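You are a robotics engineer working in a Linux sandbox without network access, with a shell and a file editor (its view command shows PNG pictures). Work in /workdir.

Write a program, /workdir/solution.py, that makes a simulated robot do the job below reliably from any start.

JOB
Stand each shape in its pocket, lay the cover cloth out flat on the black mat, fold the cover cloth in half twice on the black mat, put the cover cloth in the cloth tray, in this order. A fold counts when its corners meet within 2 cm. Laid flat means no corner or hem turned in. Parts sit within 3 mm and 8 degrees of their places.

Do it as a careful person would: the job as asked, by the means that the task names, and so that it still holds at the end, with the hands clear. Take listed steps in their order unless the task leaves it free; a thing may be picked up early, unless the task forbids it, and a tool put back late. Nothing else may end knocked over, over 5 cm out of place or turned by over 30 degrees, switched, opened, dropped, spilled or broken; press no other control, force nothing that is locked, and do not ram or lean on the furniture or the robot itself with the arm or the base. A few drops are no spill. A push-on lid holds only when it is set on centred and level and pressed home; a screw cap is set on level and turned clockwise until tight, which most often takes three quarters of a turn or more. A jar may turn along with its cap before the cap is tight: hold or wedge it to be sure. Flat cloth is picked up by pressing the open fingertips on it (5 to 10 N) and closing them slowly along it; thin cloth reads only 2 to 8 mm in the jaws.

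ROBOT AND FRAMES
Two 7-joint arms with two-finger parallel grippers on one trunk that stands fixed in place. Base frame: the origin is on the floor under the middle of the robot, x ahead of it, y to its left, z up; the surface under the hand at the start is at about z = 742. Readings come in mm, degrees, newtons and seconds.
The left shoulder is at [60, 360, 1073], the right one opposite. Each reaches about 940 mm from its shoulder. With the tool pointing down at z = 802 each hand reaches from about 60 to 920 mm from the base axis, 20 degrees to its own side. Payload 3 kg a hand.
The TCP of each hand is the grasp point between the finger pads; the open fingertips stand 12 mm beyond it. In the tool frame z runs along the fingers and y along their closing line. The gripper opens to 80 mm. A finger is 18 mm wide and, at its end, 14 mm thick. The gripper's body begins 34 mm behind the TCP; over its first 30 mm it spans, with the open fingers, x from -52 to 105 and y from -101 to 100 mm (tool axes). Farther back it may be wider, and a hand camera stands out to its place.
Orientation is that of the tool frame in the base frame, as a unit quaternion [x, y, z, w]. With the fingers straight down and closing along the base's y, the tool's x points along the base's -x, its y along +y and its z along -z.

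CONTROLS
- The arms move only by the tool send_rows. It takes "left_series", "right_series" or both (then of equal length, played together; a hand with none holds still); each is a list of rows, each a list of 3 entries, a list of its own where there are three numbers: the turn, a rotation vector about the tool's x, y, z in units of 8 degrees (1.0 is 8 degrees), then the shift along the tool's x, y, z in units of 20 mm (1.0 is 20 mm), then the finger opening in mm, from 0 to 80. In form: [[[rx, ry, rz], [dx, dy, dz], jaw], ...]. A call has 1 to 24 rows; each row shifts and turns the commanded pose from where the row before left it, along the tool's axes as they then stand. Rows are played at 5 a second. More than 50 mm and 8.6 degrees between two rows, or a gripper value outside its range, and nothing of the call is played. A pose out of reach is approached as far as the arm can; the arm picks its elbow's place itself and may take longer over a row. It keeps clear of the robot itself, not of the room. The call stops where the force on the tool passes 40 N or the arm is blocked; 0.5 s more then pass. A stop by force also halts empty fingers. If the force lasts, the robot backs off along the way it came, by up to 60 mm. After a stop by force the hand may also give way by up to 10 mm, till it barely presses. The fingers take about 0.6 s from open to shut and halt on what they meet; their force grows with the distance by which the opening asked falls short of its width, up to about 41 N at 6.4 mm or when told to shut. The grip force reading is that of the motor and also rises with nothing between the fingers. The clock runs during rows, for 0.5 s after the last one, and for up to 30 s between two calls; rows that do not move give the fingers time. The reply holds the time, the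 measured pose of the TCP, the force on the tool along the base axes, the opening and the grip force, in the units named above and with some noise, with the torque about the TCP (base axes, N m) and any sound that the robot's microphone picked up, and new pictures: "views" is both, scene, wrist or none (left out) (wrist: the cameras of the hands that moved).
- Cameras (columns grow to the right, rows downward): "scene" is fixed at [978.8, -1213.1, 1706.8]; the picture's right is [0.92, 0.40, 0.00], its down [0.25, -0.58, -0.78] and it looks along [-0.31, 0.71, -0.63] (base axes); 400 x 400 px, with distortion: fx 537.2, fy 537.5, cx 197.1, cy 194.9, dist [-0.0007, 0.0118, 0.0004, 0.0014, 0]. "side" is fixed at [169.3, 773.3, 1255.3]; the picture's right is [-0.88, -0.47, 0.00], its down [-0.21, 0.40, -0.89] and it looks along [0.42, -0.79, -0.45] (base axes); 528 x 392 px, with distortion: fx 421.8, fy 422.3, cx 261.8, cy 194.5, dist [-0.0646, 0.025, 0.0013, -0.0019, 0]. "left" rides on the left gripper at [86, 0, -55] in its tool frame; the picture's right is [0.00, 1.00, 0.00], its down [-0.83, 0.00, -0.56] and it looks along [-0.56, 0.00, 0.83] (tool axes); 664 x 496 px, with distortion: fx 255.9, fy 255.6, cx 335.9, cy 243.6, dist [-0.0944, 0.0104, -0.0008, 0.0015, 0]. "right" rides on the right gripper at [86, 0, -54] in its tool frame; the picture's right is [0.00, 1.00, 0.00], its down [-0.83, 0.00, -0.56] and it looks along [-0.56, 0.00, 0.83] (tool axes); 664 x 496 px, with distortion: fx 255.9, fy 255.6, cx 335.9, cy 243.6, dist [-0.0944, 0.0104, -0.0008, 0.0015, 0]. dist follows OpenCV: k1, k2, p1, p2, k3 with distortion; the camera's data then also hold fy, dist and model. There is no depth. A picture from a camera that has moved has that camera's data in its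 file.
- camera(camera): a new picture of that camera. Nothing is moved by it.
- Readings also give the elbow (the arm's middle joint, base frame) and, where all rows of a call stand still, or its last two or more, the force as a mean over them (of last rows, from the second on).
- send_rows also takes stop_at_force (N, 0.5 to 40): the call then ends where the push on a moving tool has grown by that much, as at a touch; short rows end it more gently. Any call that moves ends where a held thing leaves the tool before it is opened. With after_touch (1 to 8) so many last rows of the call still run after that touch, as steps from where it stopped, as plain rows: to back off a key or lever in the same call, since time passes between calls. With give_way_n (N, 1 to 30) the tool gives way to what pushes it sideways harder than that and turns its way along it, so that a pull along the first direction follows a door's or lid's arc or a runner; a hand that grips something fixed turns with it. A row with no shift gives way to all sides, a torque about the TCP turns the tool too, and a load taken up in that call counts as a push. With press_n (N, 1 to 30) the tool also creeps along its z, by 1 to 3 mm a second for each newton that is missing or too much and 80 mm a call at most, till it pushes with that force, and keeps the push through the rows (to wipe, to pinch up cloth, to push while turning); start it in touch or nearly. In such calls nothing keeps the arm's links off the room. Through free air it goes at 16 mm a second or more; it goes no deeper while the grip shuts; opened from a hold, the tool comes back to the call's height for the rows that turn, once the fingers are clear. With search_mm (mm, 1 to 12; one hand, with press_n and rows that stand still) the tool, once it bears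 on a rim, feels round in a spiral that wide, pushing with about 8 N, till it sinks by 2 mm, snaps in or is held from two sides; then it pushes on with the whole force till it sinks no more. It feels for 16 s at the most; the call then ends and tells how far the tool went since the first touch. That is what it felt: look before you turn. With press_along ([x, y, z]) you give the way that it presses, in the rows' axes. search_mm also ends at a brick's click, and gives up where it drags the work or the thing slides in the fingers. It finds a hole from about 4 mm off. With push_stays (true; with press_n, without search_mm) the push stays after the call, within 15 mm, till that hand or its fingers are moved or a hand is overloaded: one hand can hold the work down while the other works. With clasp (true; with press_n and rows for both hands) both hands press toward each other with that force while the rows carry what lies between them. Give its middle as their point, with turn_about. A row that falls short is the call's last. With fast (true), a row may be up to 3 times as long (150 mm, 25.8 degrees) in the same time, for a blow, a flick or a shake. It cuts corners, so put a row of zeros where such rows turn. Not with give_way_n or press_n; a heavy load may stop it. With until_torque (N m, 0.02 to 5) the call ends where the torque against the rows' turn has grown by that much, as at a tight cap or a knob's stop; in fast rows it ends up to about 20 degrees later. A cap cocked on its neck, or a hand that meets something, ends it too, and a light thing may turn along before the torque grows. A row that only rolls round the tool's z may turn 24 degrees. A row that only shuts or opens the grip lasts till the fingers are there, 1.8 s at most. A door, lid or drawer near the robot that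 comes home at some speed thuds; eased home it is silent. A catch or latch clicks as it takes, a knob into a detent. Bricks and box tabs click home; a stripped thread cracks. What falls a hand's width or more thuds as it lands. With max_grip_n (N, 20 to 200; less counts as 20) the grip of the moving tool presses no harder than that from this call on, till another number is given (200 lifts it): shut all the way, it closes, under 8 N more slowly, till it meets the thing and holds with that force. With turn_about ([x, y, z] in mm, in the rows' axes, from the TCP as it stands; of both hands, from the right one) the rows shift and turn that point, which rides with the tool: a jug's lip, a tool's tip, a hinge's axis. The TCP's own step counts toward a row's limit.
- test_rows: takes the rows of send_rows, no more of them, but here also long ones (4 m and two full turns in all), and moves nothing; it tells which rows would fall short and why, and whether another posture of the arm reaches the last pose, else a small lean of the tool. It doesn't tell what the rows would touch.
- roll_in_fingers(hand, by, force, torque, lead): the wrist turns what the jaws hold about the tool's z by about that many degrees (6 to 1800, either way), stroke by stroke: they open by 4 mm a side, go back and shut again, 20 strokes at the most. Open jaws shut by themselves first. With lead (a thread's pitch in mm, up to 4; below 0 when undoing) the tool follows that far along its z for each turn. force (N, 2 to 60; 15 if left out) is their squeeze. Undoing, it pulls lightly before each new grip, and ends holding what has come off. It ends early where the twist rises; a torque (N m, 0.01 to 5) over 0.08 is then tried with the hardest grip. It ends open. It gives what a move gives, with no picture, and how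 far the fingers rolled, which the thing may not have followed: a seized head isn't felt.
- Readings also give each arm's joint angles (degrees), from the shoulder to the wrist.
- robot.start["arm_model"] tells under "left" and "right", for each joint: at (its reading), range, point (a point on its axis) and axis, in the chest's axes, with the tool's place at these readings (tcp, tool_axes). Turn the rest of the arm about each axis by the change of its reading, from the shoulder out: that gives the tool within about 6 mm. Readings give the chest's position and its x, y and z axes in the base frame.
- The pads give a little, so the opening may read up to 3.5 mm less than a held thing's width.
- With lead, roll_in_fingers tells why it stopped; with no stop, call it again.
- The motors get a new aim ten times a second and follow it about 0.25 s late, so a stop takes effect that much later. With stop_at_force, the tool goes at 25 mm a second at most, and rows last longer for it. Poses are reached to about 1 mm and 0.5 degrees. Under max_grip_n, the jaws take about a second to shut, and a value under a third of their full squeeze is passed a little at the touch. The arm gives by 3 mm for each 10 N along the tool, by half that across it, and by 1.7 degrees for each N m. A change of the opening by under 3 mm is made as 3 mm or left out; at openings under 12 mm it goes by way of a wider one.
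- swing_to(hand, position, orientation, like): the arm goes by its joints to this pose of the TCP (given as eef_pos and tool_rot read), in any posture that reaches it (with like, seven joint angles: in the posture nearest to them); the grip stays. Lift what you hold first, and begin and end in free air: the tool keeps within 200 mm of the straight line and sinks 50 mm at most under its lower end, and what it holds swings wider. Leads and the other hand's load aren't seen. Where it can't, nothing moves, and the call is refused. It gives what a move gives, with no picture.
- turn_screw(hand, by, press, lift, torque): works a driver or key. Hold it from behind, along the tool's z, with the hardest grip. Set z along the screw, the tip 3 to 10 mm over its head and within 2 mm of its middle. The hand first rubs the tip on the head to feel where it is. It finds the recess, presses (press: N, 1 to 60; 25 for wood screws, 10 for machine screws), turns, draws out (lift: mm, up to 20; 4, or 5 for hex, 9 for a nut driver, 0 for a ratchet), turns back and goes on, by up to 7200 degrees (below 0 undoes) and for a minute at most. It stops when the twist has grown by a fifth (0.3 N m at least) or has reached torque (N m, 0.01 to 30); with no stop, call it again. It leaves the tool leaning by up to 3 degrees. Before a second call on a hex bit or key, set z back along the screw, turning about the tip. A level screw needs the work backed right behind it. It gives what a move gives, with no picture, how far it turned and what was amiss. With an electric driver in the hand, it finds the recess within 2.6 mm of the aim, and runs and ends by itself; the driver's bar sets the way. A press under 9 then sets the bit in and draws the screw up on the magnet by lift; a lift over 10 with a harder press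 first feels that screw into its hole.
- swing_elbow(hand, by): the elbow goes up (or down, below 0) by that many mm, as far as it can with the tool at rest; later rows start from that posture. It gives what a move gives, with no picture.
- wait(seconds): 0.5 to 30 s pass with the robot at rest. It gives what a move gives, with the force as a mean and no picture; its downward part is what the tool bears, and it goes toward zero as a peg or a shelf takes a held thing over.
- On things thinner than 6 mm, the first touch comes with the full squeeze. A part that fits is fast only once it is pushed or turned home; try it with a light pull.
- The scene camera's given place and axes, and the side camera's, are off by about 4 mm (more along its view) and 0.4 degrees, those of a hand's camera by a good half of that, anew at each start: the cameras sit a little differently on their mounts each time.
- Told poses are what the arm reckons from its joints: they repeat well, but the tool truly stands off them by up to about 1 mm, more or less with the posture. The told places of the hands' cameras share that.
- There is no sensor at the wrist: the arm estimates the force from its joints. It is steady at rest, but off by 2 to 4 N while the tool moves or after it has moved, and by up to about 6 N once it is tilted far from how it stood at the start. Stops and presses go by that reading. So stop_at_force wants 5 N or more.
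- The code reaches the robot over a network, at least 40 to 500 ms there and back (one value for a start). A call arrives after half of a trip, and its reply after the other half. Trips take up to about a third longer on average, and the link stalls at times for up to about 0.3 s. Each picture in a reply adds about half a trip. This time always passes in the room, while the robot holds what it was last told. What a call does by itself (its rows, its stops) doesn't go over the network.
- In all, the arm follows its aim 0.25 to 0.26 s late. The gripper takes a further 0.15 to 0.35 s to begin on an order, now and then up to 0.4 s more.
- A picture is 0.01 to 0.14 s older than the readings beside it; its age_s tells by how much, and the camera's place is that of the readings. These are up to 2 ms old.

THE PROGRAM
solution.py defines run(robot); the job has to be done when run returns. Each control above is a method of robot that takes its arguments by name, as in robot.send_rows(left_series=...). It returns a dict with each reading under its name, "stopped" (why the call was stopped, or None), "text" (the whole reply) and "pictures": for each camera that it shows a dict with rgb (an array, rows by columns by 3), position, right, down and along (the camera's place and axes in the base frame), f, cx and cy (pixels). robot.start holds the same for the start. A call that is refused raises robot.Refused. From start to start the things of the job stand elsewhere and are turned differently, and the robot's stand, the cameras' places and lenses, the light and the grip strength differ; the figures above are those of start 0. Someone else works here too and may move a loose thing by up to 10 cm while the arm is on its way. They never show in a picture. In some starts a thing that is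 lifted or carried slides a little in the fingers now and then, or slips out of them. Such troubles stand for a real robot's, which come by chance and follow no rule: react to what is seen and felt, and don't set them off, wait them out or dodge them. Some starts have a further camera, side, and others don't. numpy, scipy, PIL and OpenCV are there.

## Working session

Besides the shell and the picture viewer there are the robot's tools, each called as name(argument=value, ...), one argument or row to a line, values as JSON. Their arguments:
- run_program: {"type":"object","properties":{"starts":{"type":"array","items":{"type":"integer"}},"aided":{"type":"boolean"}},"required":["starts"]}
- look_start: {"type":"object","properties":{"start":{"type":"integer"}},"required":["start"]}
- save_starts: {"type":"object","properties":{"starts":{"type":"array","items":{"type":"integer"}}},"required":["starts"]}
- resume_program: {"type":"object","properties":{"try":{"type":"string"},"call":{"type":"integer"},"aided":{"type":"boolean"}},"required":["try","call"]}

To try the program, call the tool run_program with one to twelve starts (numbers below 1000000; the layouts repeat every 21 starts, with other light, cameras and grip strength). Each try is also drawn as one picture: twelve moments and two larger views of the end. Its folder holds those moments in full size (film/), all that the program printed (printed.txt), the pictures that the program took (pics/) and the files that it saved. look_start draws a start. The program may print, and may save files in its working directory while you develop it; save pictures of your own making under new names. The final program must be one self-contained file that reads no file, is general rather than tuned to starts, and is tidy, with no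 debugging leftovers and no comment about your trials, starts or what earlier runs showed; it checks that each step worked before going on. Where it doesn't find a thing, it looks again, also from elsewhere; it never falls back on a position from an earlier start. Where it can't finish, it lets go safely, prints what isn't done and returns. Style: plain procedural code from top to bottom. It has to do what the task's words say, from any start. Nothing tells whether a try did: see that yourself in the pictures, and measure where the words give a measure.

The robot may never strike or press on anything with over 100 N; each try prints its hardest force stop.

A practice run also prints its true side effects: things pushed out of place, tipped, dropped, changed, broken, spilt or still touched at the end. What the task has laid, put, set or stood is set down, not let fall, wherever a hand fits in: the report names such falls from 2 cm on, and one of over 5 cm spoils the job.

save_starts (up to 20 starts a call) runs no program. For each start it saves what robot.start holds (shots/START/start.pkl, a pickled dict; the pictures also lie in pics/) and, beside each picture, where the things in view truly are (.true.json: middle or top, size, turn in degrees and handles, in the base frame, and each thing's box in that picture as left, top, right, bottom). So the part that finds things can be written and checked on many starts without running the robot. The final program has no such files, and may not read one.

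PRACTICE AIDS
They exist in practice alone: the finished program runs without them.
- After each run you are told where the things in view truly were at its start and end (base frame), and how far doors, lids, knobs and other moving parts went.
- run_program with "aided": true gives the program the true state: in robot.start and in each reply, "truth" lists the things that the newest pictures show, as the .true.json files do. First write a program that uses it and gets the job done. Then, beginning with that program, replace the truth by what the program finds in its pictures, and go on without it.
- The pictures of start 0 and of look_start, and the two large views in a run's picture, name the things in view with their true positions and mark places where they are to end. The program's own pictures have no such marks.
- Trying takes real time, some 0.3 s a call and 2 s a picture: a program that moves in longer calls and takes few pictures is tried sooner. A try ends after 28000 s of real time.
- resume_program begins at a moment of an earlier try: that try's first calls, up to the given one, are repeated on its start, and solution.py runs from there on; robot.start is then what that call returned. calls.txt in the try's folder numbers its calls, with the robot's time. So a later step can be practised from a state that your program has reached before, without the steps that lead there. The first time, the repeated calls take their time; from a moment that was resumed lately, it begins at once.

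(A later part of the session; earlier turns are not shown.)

```bash
cd /workdir && cat src/c_cloth.py
```

```text
# ---------------------------------------------------------------- finding the cloth and the tray

CLOTH_SIDE = 374.0
CLOTH_COLOUR = (220, 20, 0.3)
TRAY = rectangle(125, 125)
TRAY_COLOUR = (50, 10, 0.66)
TRAY_RIM = 775.0
SHAPE_TOPS = 797.0


def largest_contour(mask):
    contours = cv2.findContours(mask.astype(np.uint8), cv2.RETR_EXTERNAL, cv2.CHAIN_APPROX_NONE)[0]
    contour = max(contours, key=cv2.contourArea, default=None)
    return contour[:, 0] if contour is not None and cv2.contourArea(contour) > 1500 else None


def lies_over(points, name, outline, margin=0.0):
    return (abs(placed(points - PLACES[name][:2], (0, 0, -PLACES[name][2]))) < outline[0] + margin).all(-1)


def locate_tray(robot):
    """Looks down on the tray's rim, from other places too if it isn't wholly in view."""
    beside = PLACES["mat"] - [0, MAT_HALF + 180]
    views = [PLACES.get("tray", beside)[:2], beside - [100, 120], beside + [120, 0], beside + [0, 120]]
    for view in views:
        travel(robot, "right", within_reach("right", pose(view + [60, 0], 1000, lean=(-16, 0), jaw=80)))
        picture = look(robot, "right")
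        contour = largest_contour(cv2.morphologyEx(colour_mask(picture, TRAY_COLOUR).astype(np.uint8), cv2.MORPH_OPEN, disc(1)))
        if contour is not None:
            rim = onto_plane(picture, pixel_rays(picture, contour), TRAY_RIM)
            middle, size, yaw = cv2.minAreaRect(rim.astype(np.float32))
            log('TRAY', np.array(middle), np.array(size), wrap(yaw, 90) - 90, truth('cloth tray').get('top'), truth('cloth tray').get('yaw'))  #D
            if abs(np.array(size) - 2 * TRAY[0]).max() < 16:
                PLACES["tray"] = np.array([*middle, wrap(yaw, 90) - 90])
                return
    raise Trouble("the tray is not to be seen")


def cloth_share(picture):
    """How much of each pixel the cloth covers, whether it is in shade or has a sheen."""
    inside = colour_mask(picture, CLOTH_COLOUR) & (picture["free"] > 0)
    if not inside.any():
        return np.zeros_like(picture["grey"])
    blueness = cv2.GaussianBlur(picture["colour"] @ np.float32([-0.5, -0.5, 1]), (0, 0), 0.7)
    purity = blueness / (picture["grey"] + 10)
    share = np.maximum(1.2 * blueness / np.median(blueness[inside]), 0.9 * purity / np.median(purity[inside]))
    share *= 1 - cv2.dilate(shape_pixels(picture, ("slab", "oval")), disc(2))
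    return cv2.morphologyEx(np.clip(share, 0, 1), cv2.MORPH_CLOSE, disc(3))


def cloth_outline(pictures, z, around):
    """Points 2 mm apart, counter-clockwise round what the cloth covers at this height in all the pictures."""
    grid = floor_grid(around - 350, around + 350, 1.0, z)
    seen, bare = np.zeros((2, *grid.shape[:2]), np.float32)
    for picture in pictures:
        share = cloth_share(picture)
        seen = np.maximum(seen, sample(picture, share * picture["free"], grid))
        bare = np.maximum(bare, sample(picture, (1 - share) * picture["free"], grid))
    covered = cv2.GaussianBlur(np.minimum(seen, 1 - bare), (0, 0), 1.0)
    contour = largest_contour((covered > 0.45) & ~lies_over(grid[..., :2], "board", BOARD))
    if contour is None:
        raise Trouble("the cloth is not to be seen")
    outline = grid[contour[:, 1], contour[:, 0], :2]
    return ring_points(outline, int(cv2.arcLength(contour, True) / 2))


def find_table_edge(pictures):
    """The x at which the light table ends, between the mat and the robot."""
    grid = floor_grid(PLACES["mat"] - [MAT_HALF + 200, 250], PLACES["mat"] - [MAT_HALF, -250], 2.0, TABLE_Z)
    greens = [sample(picture, picture["colour"][..., 1] * picture["free"], grid) for picture in pictures]
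    profile = np.median(np.max([green / max(np.percentile(green, 99), 1) for green in greens], 0), 1)
    return float(grid[np.argmax(profile > 0.75 * profile.max()), 0, 0])


def true_cloth():  #D
    c = truth('cover cloth')  #D
    return c and ([[int(v) for v in k] for k in c['own_corners']], c['lies_open'], c['top_z'])  #D
def view_cloth(robot):
    """The cloth's outline on the mat, as both hands see it from two places each."""
    pictures = []
    for offset, yaw in (((-110, 150), -55), ((50, 160), -105)):
        views = {hand: within_reach(hand, pose(PLACES["mat"] + np.array(offset) * [1, SIDE[hand]], 1010, yaw * SIDE[hand], jaw=80))
                 for hand in HANDS}
        go(robot, views)
        for hand in HANDS:
            straighten_arm(robot, hand)
        pictures += [look(robot, hand) for hand in HANDS]
    log('VIEW', true_cloth())  #D
    if "table edge" not in PLACES:
        PLACES["table edge"] = find_table_edge(pictures)
        log('EDGE', PLACES['table edge'])  #D
    return cloth_outline(pictures, MAT_Z + 3, PLACES["mat"])


def find_tips(outline):
    """Where the outline juts out: the place, the way inward, and how much it looks like a corner of the cloth."""
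    angles, inward = [], 0
    for reach in (9, 22):
        before, after = ((np.roll(outline, way * reach, 0) - outline) @ [1, 1j] for way in (1, -1))
        angles.append(np.angle(before / after, deg=True) % 360)
        inward = inward + toward(np.angle(after, deg=True) + angles[-1] / 2)
    sharpest = np.min([np.roll(angles[0], shift) for shift in range(-10, 11)], 0)
    flaws = [np.maximum(angle - 95, (80 - angle) / 3).clip(0) for angle in angles]
    return [(outline[k], unit(inward[k]), -flaws[0][k] - flaws[1][k] / 3)
            for k in np.flatnonzero((angles[0] == sharpest) & (angles[0] < 165))]


def fit_corners(outline):
    """The four-sided figure that fits an outline, and by how much each strays from the other at worst."""
    middle, size, yaw = cv2.minAreaRect(outline.astype(np.float32))
    corners = placed(rectangle(size[0] / 2, size[1] / 2), np.array([*middle, yaw]))
    for _ in range(3):
        normals = side_normals(corners)
        nearest = (outline @ normals.T - (corners * normals).sum(1)).argmax(1)
        lines = []
        for side in range(4):
            points = np.vstack([outline[nearest == side], corners[[side, (side + 1) % 4]]])
            dx, dy, x, y = cv2.fitLine(points.astype(np.float32), cv2.DIST_HUBER, 0, 0.01, 0.01)[:, 0]
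            lines.append(np.array([dy, -dx, y * dx - x * dy], float))
        crossings = np.cross(np.roll(lines, 1, 0), lines)
        corners = crossings[:, :2] / crossings[:, 2:]
    figure = corners.astype(np.float32)
    strays = [abs(cv2.pointPolygonTest(figure, tuple(point), True)) for point in outline]
    strays += [np.linalg.norm(outline - corner, axis=1).min() for corner in corners]
    return np.roll(corners, -int(corners.sum(1).argmax()), 0), float(max(strays))


def side_lengths(corners):
    return np.linalg.norm(np.roll(corners, -1, 0) - corners, axis=1)


# ---------------------------------------------------------------- handling the cloth with both hands

PINCH_Z = MAT_Z + 17
LAY_Z = MAT_Z + 24
LOOSE_Z = MAT_Z + 45
HAND_BODY = np.array([(0, 95, -34), (0, -95, -34), (105, 25, -36), (105, -25, -36), (-52, 0, -34), (50, 50, -34),
                      (50, -50, -34), (0, 32, -10), (0, -32, -10)])


def headroom(target):
    """How far the gripper's body stays above the table, the tray and the shapes in the board."""
    points = HAND_BODY @ tool_axes(target).T + target[:3]
    floor = np.full(len(points), MAT_Z)
    for name, outline, top in (("tray", TRAY, TRAY_RIM), ("board", BOARD, SHAPE_TOPS)):
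        if name in PLACES:
            floor[lies_over(points[:, :2], name, outline, 12)] = top
    return float((points[:, 2] - floor).min())


def pair(middle, z, facing, gap, jaw=np.nan):
    """Poses in which the hands face each other, the left one along that heading.

    They lean as far as it takes to keep the wrists apart, to reach, and to stay clear of what stands about;
    down on the mat only so that both fingertips stay level.
    """
    most_tilt = float(np.clip((gap - 140 - 125 * toward(facing)[0] ** 2) / 7, -20, 24))
    tilts = sorted({min(tilt, most_tilt) for tilt in range(-20, 25, 4)}, key=abs)
    leans = sorted(range(-20, 31, 5), key=abs) if z > PINCH_Z else [0]
    poses = {}
    for hand in HANDS:
        yaw = facing + 90 - 90 * SIDE[hand]
        spot = middle - gap / 2 * toward(yaw)
        options = [pose(spot, z, yaw, lean * outward(hand, spot) - tilt * toward(yaw), jaw)
                   for lean in leans for tilt in tilts]
        poses[hand] = next((option for option in options if leeway(hand, option) > 10), None)
        if poses[hand] is None:
            poses[hand] = max(options, key=lambda option: leeway(hand, option))
    return poses


def leeway(hand, target):
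    """The least of the margins that a pose has, in reach and in headroom."""
    spare = spare_reach(hand, target)
    return min(spare, 555 - spare, headroom(target))


def pair_fits(poses):
    return all(leeway(hand, target) > 5 for hand, target in poses.items())


def drawn_in(middle, way, z, facing, gap):
    """The middle of a pair of hands, moved along the way as far as it takes for them to fit."""
    spots = [middle + along * way for along in range(0, 150, 5)]
    return next((spot for spot in spots if pair_fits(pair(spot, z, facing, gap))), middle)


def pair_now():
    return pair_at(where("left")[:2], where("right")[:2])


def in_step(pairs):
    return {hand: [poses[hand] for poses in pairs] for hand in HANDS}


def wheel(robot, middle, z, facing, gap, jaw=np.nan, step=45.0):
    """Takes the hands to a new pair of poses, turning them round each other."""
    from_middle, from_facing, from_gap = pair_now()
    states = np.linspace([*from_middle, where("left")[2], from_facing, from_gap], [*middle, z, facing, gap],
                         int(abs(facing - from_facing) / 30) + 2)
    go(robot, in_step([pair(state[:2], *state[2:], jaw) for state in states[1:]]), step)


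def press(robot, targets, jaw, force):
    """Sets the fingertips on the cloth."""
    go(robot, {hand: [shifted(target, z=PINCH_Z + height, jaw=jaw) for height in (45, 15, 4, 0)] for hand, target in targets.items()})
    hold_still(robot, targets, [jaw] * 5, press_n=force)


def pinch(robot, targets, width):
    """Presses the open fingertips on the cloth and closes them along it. A hand that gets nothing tries again, wider."""
    missing = targets
    for jaw in (width, width + 8, width + 16):
        press(robot, missing, jaw, 8)
        rows = [[[0, 0, 0], [0, 0, -0.002], float(narrower)] for narrower in np.arange(jaw - 4, 12, -4)]
        note(robot.send_rows(**{hand + "_series": rows for hand in missing}))
        log('  closing', READINGS['stopped'])  #D
        hold_still(robot, missing, [0], press_n=6)
        log('PINCHED', [opening(h) for h in targets], true_cloth())  #D
        missing = {hand: target for hand, target in targets.items() if not holds_cloth(hand)}
        if not missing:
            break
    check_hold(targets)


def holds_cloth(hand):
    return ASKED_JAW.get(hand) == 0 and 0.9 < opening(hand) < 14


def check_hold(hands):
    if not all(holds_cloth(hand) for hand in hands):
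        raise Trouble("the cloth is not in the fingers")


def pair_at(left, right):
    """The middle, the facing and the gap of hands at these two spots."""
    return (left + right) / 2, wrap(heading(right - left) + 90) - 90, norm(right - left)


def pinch_pair(robot, spots, width):
    middle, facing, gap = pair_at(*spots)
    wheel(robot, middle, 880, facing, gap, width)
    pinch(robot, pair(middle, PINCH_Z - 3, facing, gap), width)


def release(robot, hands, way, z, width=32):
    """Opens the fingers and draws them off the cloth's edge at this height."""
    hold_still(robot, hands, [width])
    move(robot, {hand: [shifted(where(hand), along * way, z=z) for along in (8, 36)] for hand in hands}, step=15)
    go(robot, {hand: within_reach(hand, shifted(where(hand), z=880)) for hand in hands})


def swing_down(robot, end, end_z, way, facing, gap, hanging, run):
    """Swings the hanging cloth out, then trails it back along the way while sinking, so that it lands stretched out."""
    z = MAT_Z + hanging + 22
    turn = drawn_in(end - run * way, way, z, facing, gap)
    far = pair(turn, z, facing, gap)
    go(robot, {hand: shifted(far[hand], 49 * round(np.sqrt(hanging) / 4.6) * way) for hand in HANDS}, step=25)
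    note(robot.wait(seconds=1.5))
    check_hold(HANDS)
    last = drawn_in(end, -way, end_z, facing, gap)
    log('SWING', turn, last, end, gap, true_cloth())  #D
    go(robot, in_step([far, pair(last, end_z, facing, gap)]), step=49.5)


# ---------------------------------------------------------------- laying the cloth flat

HEM_BITE = 27.0                     # from a hem to the ridge that is pinched up beside it
CORNER_GAP = CLOTH_SIDE - 28        # between the hands, when they hold the two ends of a hem
AHEAD = np.array([1.0, 0.0])


def cloth_home():
    """Where the middle of the flat cloth is to be: amid the mat, unless the board reaches over that."""
    board, square = placed(BOARD, PLACES["board"]), rectangle(CLOTH_SIDE / 2, CLOTH_SIDE / 2)
    spots = [PLACES["mat"] + shift for shift in itertools.product(range(-16, 17, 4), repeat=2)]
    return max(spots, key=lambda spot: min(gap_between(spot + square, board), 25) - norm(spot - PLACES["mat"]) / 4)


def choose_hem(outline, tried, sideways):
    """Spots for the left and the right hand, at the two tips that are likeliest to be the ends of one hem.

    Tips where the fingers have just been count less. Also tells whether the cloth lies beyond them.
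    """
    choices = []
    for left, right in itertools.permutations(find_tips(outline), 2):
        _, facing, length = pair_at(left[0], right[0])
        axes = toward(np.array([facing, facing + 90]))
        spots = [tip + np.clip(axes @ inward * [15, 38], -HEM_BITE, HEM_BITE) @ axes for tip, inward, _ in (left, right)]
        if length < 135 or abs(facing + 90) > 100 or min(spots[0][0], spots[1][0]) < PLACES["table edge"] + 38:
            continue
        across = (outline - left[0]) @ axes[1]
        merit = left[2] + right[2] + min(length, CLOTH_SIDE) / 5 - min(max(length - CLOTH_SIDE - 12, 0), 50)
        merit -= min(across.max(), -across.min(), 80) / 2 + (left[0][0] + right[0][0]) / 20
        merit -= 25 * sum(norm(spot - old) < 60 for spot in spots for old in tried) ** 2
        merit += 100 * (sideways and abs(facing + 90) > 40 and length > 280) - 20 * (facing > -35)
        choices.append((merit, spots, across.mean() > 0))
    for merit, spots, beyond in sorted(choices, key=lambda choice: -choice[0]):
        middle, facing, gap = pair_at(*spots)
        if pair_fits(pair(middle, PINCH_Z - 3, facing, gap)):
            log('CHOSE', merit, spots, beyond)  #D
            return spots, beyond
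    return None, False


def trail_out(robot, outline):
    """Takes the cloth with one hand where that is easiest, and draws it out across the mat."""
    options = []
    for hand, (tip, inward, _) in itertools.product(HANDS, find_tips(outline)):
        grip = pose(tip + 22 * inward, PINCH_Z - 3, easy_yaw(hand, tip) + wrap(heading(inward) - easy_yaw(hand, tip), 180))
        if grip[0] > PLACES["table edge"] + 38:
            options.append((min(leeway(hand, grip), 15) + np.random.rand(), hand, grip))
    if not options:
        raise Trouble("the cloth offers no hold")
    _, hand, grip = max(options)
    stand_aside(robot, OTHER[hand])
    travel(robot, hand, shifted(grip, z=880, jaw=40))
    pinch(robot, {hand: grip}, 40)
    go(robot, {hand: within_reach(hand, shifted(grip, z=950))})
    put_cloth_down(robot)


def stretch(robot):
    """Lifts the cloth off the mat and parts the hands till it is taut. Gives the gap at which it just hangs straight."""
    middle, facing, gap = pair_now()
    wheel(robot, drawn_in(middle, -AHEAD, 880, facing, gap), 880, facing, gap, step=30)
    middle = np.array([min(PLACES["mat"][0], 600), PLACES["mat"][1]])
    wheel(robot, middle, 1130, -90, gap, step=35)
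    check_hold(HANDS)
    move(robot, pair(middle, 1130, -90, CLOTH_SIDE * np.sqrt(2)), step=20, stop_at_force=5)
    gap = pair_now()[2] - 7
    log('STRETCHED', gap)  #D
    go(robot, pair(middle, 1130, -90, gap))
    check_hold(HANDS)
    return gap


def draw_onto_mat(robot):
    """Slides the spread cloth to its place with the fingertips near its far hem, and gives its outline there."""
    inset = 28
    goal = cloth_home() + (CLOTH_SIDE / 2 - inset - 8) * AHEAD
    for _ in range(4):
        outline = view_cloth(robot)
        (far_left, _, _, far_right), stray = fit_corners(outline)
        yaw = heading(far_left - far_right) + 90
        spot = (far_left + far_right) / 2 + inset * toward(yaw)
        log('FLAT? draw', side_lengths(fit_corners(outline)[0]), stray, goal - spot)  #D
        if stray > 40 or abs(yaw - 180) > 20 or spot[0] > goal[0] - 12:
            return outline
        tilt = next((tilt for tilt in range(0, 30, 2) if spare_reach("right", pose(goal, PINCH_Z, 180, (tilt, 0))) > 10), 30)
        start = pose(spot, PINCH_Z, yaw, -tilt * toward(yaw))
        travel(robot, "left", shifted(where("left"), (-150, 150)))
        travel(robot, "right", shifted(start, z=830, jaw=70))
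        press(robot, {"right": start}, 70, 11)
        move(robot, {"right": pose(goal, where("right")[2], 180, (tilt, 0))}, step=10, press_n=11)
        go(robot, {"right": shifted(where("right"), z=850)})
    return view_cloth(robot)


def put_cloth_down(robot):
    """Lowers whatever the hands still hold, trailing it across the mat if it hangs from one, and lets go of it."""
    holding = [hand for hand in HANDS if holds_cloth(hand)]
    if len(holding) == 1 and where(holding[0])[2] > 900:
        hand, way = holding[0], unit([-0.6, SIDE[holding[0]]])
        stand_aside(robot, OTHER[hand])
        travel(robot, hand, within_reach(hand, pose(PLACES["mat"] - 130 * way, 1150, -90 * SIDE[hand])))
        move(robot, {hand: pose(PLACES["mat"] + 130 * way, LOOSE_Z, -90 * SIDE[hand])})
    elif holding:
        move(robot, {hand: shifted(where(hand), z=min(where(hand)[2], LOOSE_Z + 20)) for hand in holding})
    hold_still(robot, HANDS, [50])
    for hand in HANDS:
        move(robot, {hand: within_reach(hand, shifted(where(hand), z=max(where(hand)[2], 880)))})
    for hand in sorted(HANDS, key=lambda hand: where(hand)[0]):
        stand_aside(robot, hand)


def spread(outline):
    """The share of the whole cloth's area that an outline holds."""
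    return cv2.contourArea(outline.astype(np.float32)) / CLOTH_SIDE ** 2


def lies_flat(outline):
    corners, stray = fit_corners(outline)
    log('FLAT?', corners, side_lengths(corners), stray, int(1000 * spread(outline)))  #D
    return stray < 11 and spread(outline) > 0.962 and abs(outline - PLACES["mat"]).max() < MAT_HALF


def lay_flat(robot):
    """Spreads the cloth by two tips, over and over, until it lies on the mat as a full square, and gives its corners.

    Laid away from the robot, it offers the corners of its free edge. Held by those, it is laid toward the robot
    with the pinched hem over the table's edge, where that falls open, and is then drawn back onto the mat.
    """
    homeward, misses, tried = False, 0, []
    for _ in range(DEV.get('rounds', 20)):
        try:
            outline = draw_onto_mat(robot) if homeward else view_cloth(robot)
            if lies_flat(outline):
                return fit_corners(outline)[0]
            spots, beyond = choose_hem(outline, tried, misses % 3 == 2)
            fresh, homeward, misses = not homeward, False, misses + 1
            if spots is None:
                trail_out(robot, outline)
                continue
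            tried += spots
            pinch_pair(robot, spots, 40)
            gap = stretch(robot)
            if abs(gap - CORNER_GAP) < 16:
                homeward, misses = fresh and beyond and spread(outline) > 0.55, 0
            end = np.array([PLACES["table edge"] - 14 if homeward else PLACES["mat"][0] + 145, cloth_home()[1]])
            swing_down(robot, end, LOOSE_Z, -AHEAD if homeward else AHEAD, -90, gap, CLOTH_SIDE - HEM_BITE, 362)
            hold_still(robot, HANDS, [40])
            tried = [where(hand)[:2] for hand in HANDS]
            go(robot, {hand: within_reach(hand, shifted(where(hand), z=850)) for hand in HANDS})
        except Trouble as trouble:
            print("Starting over with the cloth:", trouble)
            log('TROUBLE', trouble)  #D
            homeward = False
            put_cloth_down(robot)
    raise Trouble("the cloth does not lie flat")


# ---------------------------------------------------------------- folding the cloth and putting it away

def fold(robot, spots, width, end, way, facing):
    """Pinches up a ridge between two spots, lifts it so that both halves hang down, and lays them out along the way."""
    pinch_pair(robot, spots, width)
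    middle, _, gap = pair_now()
    wheel(robot, middle, 850, facing, gap + 1, step=20)
    end = drawn_in(end, -way, LAY_Z, facing, gap)
    swing_down(robot, end, LAY_Z, way, facing, gap + 1, CLOTH_SIDE / 2 - width / 4, 298)


def fold_once(robot, corners):
    far_left, near_left, near_right, far_right = corners
    ends = [(far + near) / 2 + unit(near - far) * (CLOTH_SIDE - norm(near - far)) / 4
            for far, near in ((far_left, near_left), (far_right, near_right))]
    across = unit(ends[1] - ends[0])
    fold(robot, [ends[0] + 11 * across, ends[1] - 11 * across], 40, cloth_home() - 160 * AHEAD, -AHEAD, -90)
    release(robot, HANDS, -AHEAD, LAY_Z + 3)


def fold_again(robot, corners):
    far_left, near_left, near_right, far_right = corners
    spine, hem = (near_left + near_right) / 2, (far_left + far_right) / 2
    across, way = unit(hem - spine), toward(-90)
    fold(robot, [spine + 16 * across, hem - 16 * across], 55, PLACES["mat"] + [-90, -150], way, 0)
    release(robot, HANDS, way, LAY_Z - 4)


def carry_to_tray(robot, corners):
    _, _, near_right, far_right = corners
    yaw = heading(far_right - near_right)
    width = DEV.get('tw', 30)
    grip = pose((near_right + far_right) / 2 + (DEV.get('bite', 23) - width / 2) * toward(yaw + 90), PINCH_Z, yaw, 3 * toward(yaw + 90))
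    travel(robot, "right", shifted(grip, z=850, jaw=width))
    pinch(robot, {"right": grip}, width)
    tray, way = PLACES["tray"][:2], toward(PLACES["tray"][2])
    path = [pose(tray + along * way, z, PLACES["tray"][2] + 90)
            for along, z in ((-220, 935), (-160, 910), (-90, 900), (-10, 835), (45, 778), (72, LAY_Z + 2))]
    go(robot, {"right": [shifted(grip, z=805), shifted(grip, -20 * way, z=900), path[0]]}, step=20)
    note(robot.wait(seconds=1.0))
    check_hold(["right"])
    go(robot, {"right": path[1:]}, step=20)
    release(robot, ["right"], way, LAY_Z - 2)
```

```bash
cd /workdir && cat dev/x_lib.py; cat src/z_main.py; cat dev/build.sh dev/rs.sh dev/m_flat.py dev/ed.py
```

```text
def st(tag=''):
    log('TRIAL', tag, [(opening(h), int(READINGS[h + '_grip_force']), int(READINGS[h + '_wrist_force'][2])) for h in HANDS], READINGS['stopped'] or '', (true_cloth() or [0])[0])
def pinch2(robot, targets, w, F, stops, looks=True):
    press(robot, targets, w, F)
    for j in stops:
        hold_still(robot, targets, list(np.linspace(w, j, int(round((w - j) / 4.5)) + 1)[1:]), press_n=F); w = j
        if looks: look(robot, 'right'); st(j)
    hold_still(robot, targets, [0], max_grip_n=30, press_n=3)
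    look(robot, 'right'); st('shut')
def fold2(robot, spots, w=42, F=14, stops=(26, 12)):
    middle, facing, gap = pair_at(*np.array(spots, float))
    wheel(robot, middle, 880, facing, gap, w)
    pinch2(robot, pair(middle, PINCH_Z - 3, facing, gap), w, F, stops)
    wheel(robot, middle, 850, 0, gap + 1, step=20)
    way = toward(-90)
    swing_down(robot, PLACES["mat"] + [-90, -130], LAY_Z, way, 0, gap + 1, CLOTH_SIDE / 2 - 10, 298)
    look(robot, 'right'); st('laid')
    release(robot, HANDS, way, LAY_Z + 7)
    return shape_now(robot, 2)
def carry(robot, corners, w=30, bite=23, F=12, share=0.5, stops=(20, 12)):
    _, _, near_right, far_right = corners
    yaw = heading(far_right - near_right)
    grip = pose(near_right + share * (far_right - near_right) + (bite - w / 2) * toward(yaw + 90), PINCH_Z, yaw, 3 * toward(yaw + 90))
    travel(robot, "right", shifted(grip, z=850, jaw=w))
    pinch2(robot, {"right": grip}, w, F, stops)
    tray, way = PLACES["tray"][:2], toward(PLACES["tray"][2])
    path = [pose(tray + along * way, z, PLACES["tray"][2] + 90)
            for along, z in ((-220, 935), (-160, 910), (-90, 900), (-10, 835), (45, 778), (72, LAY_Z + 2))]
    go(robot, {"right": [shifted(grip, z=805), shifted(grip, -20 * way, z=900), path[0]]}, step=20)
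    look(robot, 'left'); st('hang')
    go(robot, {"right": path[1:]}, step=20)
    look(robot, 'right'); st('down')
    release(robot, ["right"], way, LAY_Z + 9)
    travel(robot, 'right', pose(PLACES['tray'][:2] + [0, 60], 900, -60, jaw=80)); look(robot, 'right'); st('tray')
def snap(robot, tag):
    for c in ('scene', 'side'):
        try:
            p = note(robot.camera(camera=c))['pictures'][c]
            p = dict(p, hand='left'); m = MOUNT['left']; MOUNT['left'] = np.zeros(6); p['position'] = np.array(p['position'])
            u, v = to_pixels(p, np.array([*(pair_now()[0] if ASKED_JAW.get("left") == 0 else where("right")[:2]), max(where("right")[2] - 90, 750)])).astype(int); MOUNT['left'] = m
            r = 50 if c == 'scene' else 70
            cv2.imwrite('snap_%s_%03d.png' % (c, DEV['n']), cv2.resize(np.asarray(p['rgb'])[max(v - r, 0):v + r, max(u - r, 0):u + r, ::-1], (280, 280), interpolation=cv2.INTER_CUBIC))
        except robot.Refused: pass
    st(tag)
def wipe_down(robot, gap):
    middle, facing, _ = pair_now()
    edge, y = PLACES['table edge'], cloth_home()[1]
    wheel(robot, middle, 860, facing, gap, step=20)
    wheel(robot, middle, 955, facing, gap, step=25)
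    wheel(robot, np.array([edge - 35, y]), 955, -90, gap, step=25)
    note(robot.wait(seconds=1.0)); snap(robot, 'hang')
    go(robot, in_step([pair(np.array([edge + x, y]), z, -90, gap) for x, z in ((-35, 900), (-35, 810), (10, 785), (60, 772))]), step=20); snap(robot, 'edge')
    go(robot, in_step([pair(np.array([edge + x, y]), z, -90, gap) for x, z in ((130, 770), (215, 768))]), step=20); snap(robot, 'laid')
    release(robot, HANDS, AHEAD, LAY_Z + 7)
def turn_packet(robot, corners):
    far_left, near_left, near_right, far_right = corners
    yaw = heading(far_left - far_right)
    start = pose(corners.mean(0), PINCH_Z, yaw)
    tray, way = PLACES["tray"][:2], toward(PLACES["tray"][2])
    stand_aside(robot, 'left')
    travel(robot, 'right', shifted(start, z=850, jaw=80))
    press(robot, {'right': start}, 80, 8)
    move(robot, {'right': pose(tray - 290 * way, where('right')[2], PLACES['tray'][2] + 90)}, step=12, press_n=8)
    go(robot, {"right": shifted(where("right"), z=850)})
def carry(robot, corners, w=30, bite=23, F=12, share=0.5, stops=(14,)):
    _, _, near_right, far_right = corners
    yaw = heading(far_right - near_right)
    grip = pose(near_right + share * (far_right - near_right) + (bite - w / 2) * toward(yaw + 90), PINCH_Z, yaw, 3 * toward(yaw + 90))
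    travel(robot, "right", shifted(grip, z=850, jaw=w))
    pinch2(robot, {"right": grip}, w, F, stops)
    tray, way = PLACES["tray"][:2], toward(PLACES["tray"][2])
    path = [pose(tray + along * way, z, PLACES["tray"][2] + 90) for along, z in ((-155, 810), (-60, 810), (30, 795), (72, LAY_Z + 3))]
    go(robot, {"right": [shifted(grip, z=775)] + path[:2]}, step=15); snap(robot, 'rim')
    go(robot, {"right": path[2:]}, step=15)
    look(robot, 'right'); st('down')
    hold_still(robot, ['right'], [16])
    move(robot, {'right': [shifted(where('right'), 22 * way, up=6), shifted(where('right'), 22 * way, z=850)]}, step=15)
    travel(robot, 'right', pose(PLACES['tray'][:2] + [0, 60], 920, -60, jaw=80)); look(robot, 'right'); st('tray')


def run(robot):
    note(robot.start)
    study_mat(robot)
    stand_shapes(robot)
#!/bin/bash
# build.sh [main file] ; with "final" strips the development lines
cd /workdir
if [ "$1" = final ]; then cat src/[a-y]_*.py src/z_main.py | grep -v '#D$' > solution.py
else cat src/[a-y]_*.py ${1:-src/z_main.py} > solution.py; fi
python3 -m py_compile solution.py && wc -l solution.py
#!/bin/bash
# rs.sh RUN CALL mainfile : builds with the state of that run's last look up to CALL
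cd /workdir
python3 - "$1" "$2" > /tmp/state.py <<'PY'
import sys,glob,pickle,numpy as np
fs=[f for f in sorted(glob.glob(f'runs/{sys.argv[1]}/look*.pkl')) if int(f.split('look')[1][:-4])<=int(sys.argv[2])]
_,_,_,_,m,pl=pickle.load(open(fs[-1],'rb'))
print("\n\ndef resume(robot):\n    from numpy import array\n    note(robot.start)\n    MOUNT.update(%s)\n    PLACES.update(%s)"%(repr(m).replace('\n',''),repr(pl).replace('\n','')))
print("    for h in HANDS:\n        if opening(h) < 12: ASKED_JAW[h] = 0")
print("def shape_now(robot, tag):\n    c, stray = fit_corners(view_cloth(robot)); log('FLAT?', tag, c, side_lengths(c), stray); return c")
PY
cat /tmp/state.py $3 > /tmp/main.py; dev/build.sh /tmp/main.py


def shape_now(robot, tag):
    c, stray = fit_corners(view_cloth(robot))
    log('FLAT?', tag, c, side_lengths(c), stray)
    return c
def tray_view(robot):
    travel(robot, 'right', pose(PLACES['tray'][:2] + [0, 60], 880, -60, jaw=80)); look(robot, 'right'); log('INTRAY', true_cloth())
def run(robot):
    note(robot.start)
    try:
        study_mat(robot)
        t = next(t for t in robot.start['truth'] if t['name'] == 'shape board')
        PLACES['board'] = np.array([*t['centre'][:2], t['yaw']])
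        locate_tray(robot)
        DEV['rounds'] = 7
        DEV['looks'] = 1
        fold_once(robot, lay_flat(robot))
        fold_again(robot, shape_now(robot, 1))
        carry_to_tray(robot, shape_now(robot, 2))
        tray_view(robot)
    except Exception:
        log('TROUBLE', traceback.format_exc().replace('\n', ' | ')[-200:])
    log('END')
import re
def sub(f,a,b,n=1):
    f='/workdir/'+f; s=open(f).read(); assert s.count(a)>=1,('missing',a[:60]); assert n==0 or s.count(a)==n,(s.count(a),a[:60]); open(f,'w').write(s.replace(a,b))
def fn(f,name,new):
    f='/workdir/'+f; s=open(f).read(); m=re.search(r'^def '+name+r'\(.*?(?=^\S|\Z)',s[0:],re.S|re.M)
    i=m.start(); j=re.search(r'\n(?=\n*(\S|\Z))',s[i:]).start()+i
    new=new.strip('\n')
    open(f,'w').write(s[:i]+new+s[j:] if new else s[:i]+s[j:].lstrip('\n'))
```

```bash
cd /workdir && sed -n 1,330p src/b_shapes.py
```

```text
# ---------------------------------------------------------------- finding the board and the shapes

BOARD = rectangle(124, 62)
BOARD_TOP = 760.0
POCKET_FLOOR = 746.0
POCKET_PLAY = 2.0
UPRIGHT_REACH = 782.0       # from the shoulder, with the fingers straight down
CIRCLE = toward(np.arange(0, 360, 15))
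CENTRED = set()             # the shapes that were seen from close by to stand in the middle of their pockets

# Outlines lie as they do in the board. A colour is a hue, its range and the least saturation.
# A shape looks the same after a turn by its period. Grips are the headings along which fingers may close,
# and sides are those that face down when it has fallen over.
SHAPES = {
    "square": dict(outline=rectangle(14, 14), height=45, colour=(8, 8, 0.55),
                   pocket=(-93, 31), period=90, grips=(0,), sides=(0,)),
    "thick cylinder": dict(outline=20 * CIRCLE, height=36, colour=(225, 18, 0.55),
                           pocket=(-31, 31), period=15, grips=(0,), sides=(0,)),
    "hexagon": dict(outline=19 * CIRCLE[::4], height=42, colour=(47, 10, 0.66),
                    pocket=(31, 31), period=60, grips=(90,), sides=(90,)),
    "triangle": dict(outline=22 * CIRCLE[6::8], height=40, colour=(114, 28, 0.55),
                     pocket=(93, 31), period=120, grips=(90,), sides=(270,)),
    "thin cylinder": dict(outline=12 * CIRCLE, height=50, colour=(25, 8, 0.68),
                          pocket=(-93, -31), period=15, grips=(0,), sides=(0,)),
    "slab": dict(outline=rectangle(9, 22), height=36, colour=(299, 25, 0.5),
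                 pocket=(-31, -31), period=180, grips=(0, 90), sides=(0, 90)),
    "diamond": dict(outline=CIRCLE[::6] * [14, 23], height=40, colour=(342, 18, 0.36),
                    pocket=(31, -31), period=180, grips=(31.3, -31.3), sides=(31.3,)),
    "oval": dict(outline=CIRCLE * [13.5, 22], height=38, colour=(181, 18, 0.55),
                 pocket=(93, -31), period=180, grips=(0,), sides=(0,)),
}


def pocket_place(name, board):
    return np.append(placed(SHAPES[name]["pocket"], board), board[2])


def is_round(name):
    return SHAPES[name]["period"] < 30


def board_edges():
    """Points on the rims of the board and its pockets, with normals that point to the lighter side."""
    points, normals = along_sides(BOARD, 8)
    for shape in SHAPES.values():
        rim, out = along_sides(shape["outline"], 6)
        points = np.vstack([points, rim + POCKET_PLAY * out + shape["pocket"]])
        normals = np.vstack([normals, out])
    return points, normals


def shape_pixels(picture, names=SHAPES):
    coloured = np.any([colour_mask(picture, SHAPES[name]["colour"]) for name in names], 0)
    return cv2.morphologyEx(coloured.astype(np.uint8), cv2.MORPH_OPEN, disc(2))


def fit_board(picture, board):
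    """Draws a guess of the board's place onto the edges in view. Also gives the share of them that fit.

    The board may be propped up by the mat; how much higher it seems is noted in the picture.
    """
    points, normals = board_edges()
    on_rim = (abs(points) >= BOARD[0]).any(1)
    plain = picture["free"] * (1 - shape_pixels(picture))
    yellowness = 20 + picture["colour"] @ [0.5, 0.5, -0.8]
    guess = np.append(board, 0.0)
    for search in (8, 5, 3, 2):
        ways, arms = placed(normals, (0, 0, guess[2])), placed(points, (0, 0, guess[2]))
        slants = ((arms + guess[:2] - picture["position"][:2]) * ways).sum(1) / (picture["position"][2] - BOARD_TOP)
        wall_shows = (slants < 0) == on_rim
        offsets = np.arange(-search - 2, search + 2.1, 0.5)
        probes = at_height(placed(points[:, None] + normals[:, None] * offsets[:, None], guess), BOARD_TOP + guess[3])
        probes[on_rim & wall_shows, :, 2] += TABLE_Z - BOARD_TOP
        shade = np.where(on_rim[:, None], sample(picture, yellowness, probes), sample(picture, picture["grey"], probes))
        shade = cv2.GaussianBlur(shade, (5, 1), 1.0)
        step = shade[:, 6:-2] - shade[:, 2:-6]
        found, strength = peak_offsets(np.where(on_rim[:, None], abs(step), step), offsets[4:-4])
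        in_view = sample(picture, plain, probes).min(1) > 0.5
        good = in_view & (strength > 0.07 * shade.mean(1) + 1) & (abs(found) < search - 0.3)
        levers = np.column_stack([ways, np.radians(arms[:, 0] * ways[:, 1] - arms[:, 1] * ways[:, 0]), slants])
        change = np.zeros(4)
        for _ in range(5):
            weights = good * np.where(wall_shows, 0.5, 1) / np.hypot(1, (found - levers @ change) / (search / 5))
            weighted = levers.T * (weights / (1 + slants ** 2)) ** 2
            change = np.linalg.solve(weighted @ levers + 0.2 * np.eye(4), weighted @ found - [0, 0, 0, 0.2 * guess[3]])
        guess += change
    picture["board rise"] = guess[3]
    DEV['dz'] = guess[3]  #D
    return guess[:3], float((good & (abs(found - levers @ change) < 1.2)).sum() / (in_view.sum() + 15))


def locate_board(picture):
    """Searches a picture for eight pockets, each either dark or filled by its own shape."""
    cell = 3.0
    grid = floor_grid((250, -150), (1120, 650), cell, BOARD_TOP)
    grey = cv2.medianBlur(sample(picture, np.where(picture["free"], picture["grey"], 255), grid), 3)
    grey[grey == 0] = 255
    covered = cv2.dilate(sample(picture, shape_pixels(picture), grid), disc(1)) > 0.5
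    filled = cv2.morphologyEx(grey * ~covered, cv2.MORPH_CLOSE, disc(9))
    dark = (grey < 0.75 * filled) & (filled < 0.55 * np.percentile(picture["grey"], 85)) & ~covered
    signs = []
    for shape in SHAPES.values():
        top = at_height(grid[..., :2], POCKET_FLOOR + shape["height"] - 8)
        sign = np.maximum(dark, 1.5 * sample(picture, colour_mask(picture, shape["colour"]), top))
        signs.append(cv2.GaussianBlur(sign, (0, 0), 2.5) - cv2.GaussianBlur(sign, (0, 0), 9))
    guesses = []
    for yaw in range(0, 360, 4):
        score = 0
        for name, sign in zip(SHAPES, signs):
            row, column = pocket_place(name, (0, 0, yaw))[:2] / cell
            score = score + cv2.warpAffine(sign, np.array([[1, 0, -column], [0, 1, -row]]), sign.shape[::-1])
        guesses.append((score.max(), *grid[np.unravel_index(score.argmax(), score.shape)][:2], yaw))
    best = max(guesses)
    flipped = max(guess for guess in guesses if abs(wrap(guess[3] - best[3])) > 160)
    fits = [(fit_board(picture, guess[1:]), guess[0]) for guess in (best, flipped)]
    return max(fits, key=lambda fit: fit[0][1] + fit[1] / 8)[0]


def body(name, side=None):
    """A shape's corners above the middle of its foot, standing or else lying on the side that faces that heading."""
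    shape = SHAPES[name]
    corners = np.vstack([at_height(shape["outline"], 0), at_height(shape["outline"], shape["height"])])
    if side is None:
        return corners
    down, across = corners[:, :2] @ toward(side), corners[:, :2] @ toward(side + 90)
    return np.column_stack([corners[:, 2] - shape["height"] / 2, across, down.max() - down])


def sharpest_edge(picture, ring):
    """Moves each point of a ring of pixels in or out to where the colour changes fastest."""
    normals, offsets = side_normals(ring), np.arange(-3.5, 3.6, 0.5)
    probes = (ring[:, None] + normals[:, None] * offsets[:, None]).astype(np.float32)
    colours = cv2.remap(picture["colour"], probes[..., 0], probes[..., 1], cv2.INTER_LINEAR)
    colours -= 0.75 * colours.mean(2, keepdims=True)
    change = np.linalg.norm(colours[:, 2:] - colours[:, :-2], axis=2)
    return ring + normals * peak_offsets(change, offsets[1:-1])[0][:, None]


def blobs(picture, name):
    """Patches of a shape's colour: the rays to points round each, and whether nothing hides its edge there."""
    mask = cv2.morphologyEx(colour_mask(picture, SHAPES[name]["colour"]).astype(np.uint8), cv2.MORPH_OPEN, disc(1))
    hidden = cv2.dilate(shape_pixels(picture, SHAPES.keys() - {name}), disc(4)) | (picture["free"] == 0)
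    found = []
    for contour in cv2.findContours(mask, cv2.RETR_EXTERNAL, cv2.CHAIN_APPROX_NONE)[0]:
        if cv2.contourArea(contour) > 120:
            pixels = ring_points(hull(contour[:, 0]), 48)
            columns, rows = np.round(pixels).astype(int).T
            rays = pixel_rays(picture, sharpest_edge(picture, pixels))
            found.append(dict(middle=rays.mean(0), rays=rays, sure=hidden[rows, columns] == 0))
    return found


def outline_misfit(picture, blob, corners):
    """By how many mm the outline of these corners passes the patch, at each point round it."""
    outline = hull(to_rays(picture, corners))
    normals = side_normals(outline)
    misfit = ((outline * normals).sum(1) - blob["rays"] @ normals.T).min(1)
    misfit *= depth_at(picture, blob["middle"], corners[:, 2].mean())
    return np.where(blob["sure"] | (misfit < 0), misfit, 0.05 * misfit)


def resting_misfit(place, picture, blob, corners, rim):
    """The misfit of a body at a place; below a pocket's rim it shows only through the opening."""
    corners = np.column_stack([placed(corners[:, :2], place), corners[:, 2]])
    misfit = outline_misfit(picture, blob, corners)
    if rim is None:
        return misfit
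    return np.minimum(misfit, outline_misfit(picture, blob, np.vstack([corners[corners[:, 2] > BOARD_TOP], rim])))


def fit_resting(picture, blob, name, foot, side, yaws, rim=None):
    """The reading of a patch as a shape that rests in the given way."""
    corners = body(name, side) + [0, 0, foot]
    middle = onto_plane(picture, blob["middle"], (corners[:, 2].max() + (foot if rim is None else BOARD_TOP)) / 2)
    args = (picture, blob, corners, rim)
    guesses = sorted(([*middle, yaw] for yaw in yaws), key=lambda place: norm(resting_misfit(place, *args)))
    best = min((least_squares(resting_misfit, guess, args=args, loss="soft_l1", max_nfev=15) for guess in guesses[:2]),
               key=lambda fit: fit.cost)
    misfit = np.sqrt(2 * best.cost / max(blob["sure"].sum(), 1)) + 2 * (1 - blob["sure"].mean()) ** 2
    return dict(place=best.x, misfit=float(misfit), foot=foot, side=side, seated=rim is not None)


def pocket_rim(name):
    outline = SHAPES[name]["outline"]
    after = side_normals(outline)
    before = np.roll(after, 1, 0)
    return outline + POCKET_PLAY * (before + after) / (1 + (before * after).sum(1, keepdims=True))


def read_blob(picture, blob, name):
    """The likeliest reading of a patch: the shape in its pocket, standing elsewhere or, failing those, lying."""
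    shape, pocket = SHAPES[name], pocket_place(name, PLACES["board"])
    middle = onto_plane(picture, blob["middle"], BOARD_TOP + 5)
    readings = []
    if norm(middle - pocket[:2]) < 30:
        rise = float(np.clip(picture.get("board rise", 0), -2, 3))
        rim = at_height(placed(pocket_rim(name), pocket), BOARD_TOP + rise)
        seated = fit_resting(picture, blob, name, POCKET_FLOOR + rise, None, [pocket[2]], rim)
        if norm((seated["place"] - pocket)[:2]) < 6:
            readings.append((seated["misfit"] - 0.6, seated))
    feet = [MAT_Z if abs(middle - PLACES["mat"]).max() < MAT_HALF else TABLE_Z]
    if gap_between(placed(BOARD, PLACES["board"]), middle + CIRCLE) < 0:
        feet.append(BOARD_TOP)
    for side, foot in itertools.product((None, *shape["sides"]), feet):
        doubt = 0 if side is None else 0.3
        if not any(score < 0.3 + doubt for score, _ in readings):
            reading = fit_resting(picture, blob, name, foot, side, range(0, shape["period"] if side is None else 360, 15))
            readings.append((reading["misfit"] + doubt, reading))
    return min(readings, key=lambda pair: pair[0])[1]


def find_shape(picture, name):
    """Where a shape is and how it rests, with the misfit of that reading; None if it isn't seen."""
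    readings = []
    for blob in blobs(picture, name):
        x, y = onto_plane(picture, blob["middle"], BOARD_TOP)
        size = np.ptp(blob["rays"] @ CIRCLE.T, axis=0).max() * depth_at(picture, blob["middle"], BOARD_TOP)
        if 20 < size < 110 and 200 < x < 1100 and -350 < y < 680:
            readings.append(read_blob(picture, blob, name))
    return min((reading for reading in readings if reading["misfit"] < 2.5), key=lambda r: r["misfit"], default=None)


def true_shape(name):  #D
    t = next((t for t in READINGS.get('truth') or [] if name[:6] in t['name']), {})  #D
    if t and name == 'triangle': t = dict(t, centre=(np.append(-5.5 * toward(t['yaw'] + 90), 0) + t['centre']).round(1).tolist())  #D
    return [t.get(k) for k in ('centre', 'yaw', 'tilt', 'foot_top_z')]  #D
def true_miss(name):  #D
    t, s = truth('shape board'), true_shape(name)  #D
    if not t or not s[0]: return None  #D
    m = np.array([*s[0][:2], s[1]]) - pocket_place(name, np.array([*t['centre'][:2], t['yaw']]))  #D
    return np.array([*m[:2], wrap(m[2], SHAPES[name]['period']), s[2], s[3][0]])  #D
def survey(robot):
    """Finds the board and the shapes, looking from further places as long as one is missing or in doubt."""
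    stand_aside(robot, "right")
    edge = PLACES["mat"][1] + MAT_HALF
    views = [PLACES.get("board", np.array([720, edge + 170]))[:2] - [20, 0]]
    views += [(x, edge + y) for x, y in ((520, 180), (390, 230), (620, 370), (560, 0), (790, 230), (370, 0))]
    pictures, boards = [], []
    for view in views:
        travel(robot, "left", within_reach("left", pose(view, 970, jaw=80)))
        pictures.append(look(robot, "left"))
        boards.append(locate_board(pictures[-1]))
        board, share = max(boards, key=lambda fit: fit[1])
        log('BOARD', boards[-1], truth('shape board').get('centre'), truth('shape board').get('yaw'))  #D
        if share < 0.52:
            continue
        board_seen(board)
        for name in SHAPES:
            readings = filter(None, (find_shape(picture, name) for picture in pictures))
            PLACES[name] = min(readings, key=lambda reading: reading["misfit"], default=None)
        if all(PLACES[name] and PLACES[name]["misfit"] < 1 + 0.6 * PLACES[name]["seated"] for name in SHAPES):
            break
    if share < 0.52:
        raise Trouble("the board is not to be seen")
    for name in SHAPES: log('SHAPE', name, PLACES[name], true_shape(name))  #D
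    things = [PLACES.get("table", mat_outline()), placed(BOARD, board)] + [footprint(name) for name in loose_shapes()]
    PLACES["table"] = hull(np.vstack(things))


def board_seen(board):
    """Notes the board's place. If it has shifted without being dragged, it now belongs where it was put."""
    home = PLACES.setdefault("board home", board)
    before = PLACES.get("board", board)
    if norm((board - before)[:2]) > (45 if PLACES.pop("board unsure", False) else 20):
        PLACES["board home"] = home + board - before
        log('BOARD JUMP', before, board)  #D
    PLACES["board"] = board


def track_board(picture):
    board, share = fit_board(picture, PLACES["board"])
    log('BOARD', board, '%.2f' % share, truth('shape board').get('centre'), truth('shape board').get('yaw'))  #D
    if share < 0.45:
        raise Trouble("the board is not where it was seen")
    PLACES["board"] = board
    return board


def footprint(name):
    shape = PLACES[name]
    place = pocket_place(name, PLACES["board"]) if shape["seated"] else shape["place"]
    return placed(hull(body(name, shape["side"])[:, :2]), place)


def seated_shapes():
    return [name for name in SHAPES if PLACES.get(name) and PLACES[name]["seated"]]


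def loose_shapes():
    return [name for name in SHAPES if PLACES.get(name) and not PLACES[name]["seated"]]


def obstacles_for(name):
    return [placed(BOARD, PLACES["board"])] + [footprint(other) for other in SHAPES if other != name and PLACES[other]]


def free_spot(name, room=40, keep_out=()):
    """A place beside the mat with room round it, close to the shape and amid things seen to stand on the table."""
    obstacles, table = obstacles_for(name) + list(keep_out), PLACES["table"].astype(np.float32)
    merits = []
    for spot in floor_grid((300, PLACES["mat"][1] + MAT_HALF + 30), (800, 560), 15.0, 0)[..., :2].reshape(-1, 2):
        if cv2.pointPolygonTest(table, tuple(spot), True) > 10 and 350 < norm(spot - shoulder("left")[:2]) < 680:
            gap = min(gap_between(spot + 24 * CIRCLE[::3], outline) for outline in obstacles)
            merits.append((min(gap, room) - norm(spot - PLACES[name]["place"][:2]) / 25, *spot))
    if not merits:
        raise Trouble(f"there is no room to put the {name} down")
    return np.array(max(merits)[1:])


# ---------------------------------------------------------------- handling the shapes

GRIP_DEPTH = 5.0            # of the grasp point under a shape's top
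CARRY_Z = 850.0


def grip_span(name, closing):
    """A shape's width along a heading of its own, and the middle of that width."""
    extent = SHAPES[name]["outline"] @ toward(closing)
    return np.ptp(extent), toward(closing) * (extent.max() + extent.min()) / 2


def tilted_pose(spot, z, yaw, tilt, jaw=np.nan):
    """A pose of the left hand, tilted about its closing line; a tilt above zero lifts the camera."""
    middle = easy_yaw("left", spot)
    return pose(spot, z, middle + wrap(yaw - middle), -tilt * toward(yaw), jaw)


def grip_pose(name, place, foot, grip, jaw=np.nan):
```

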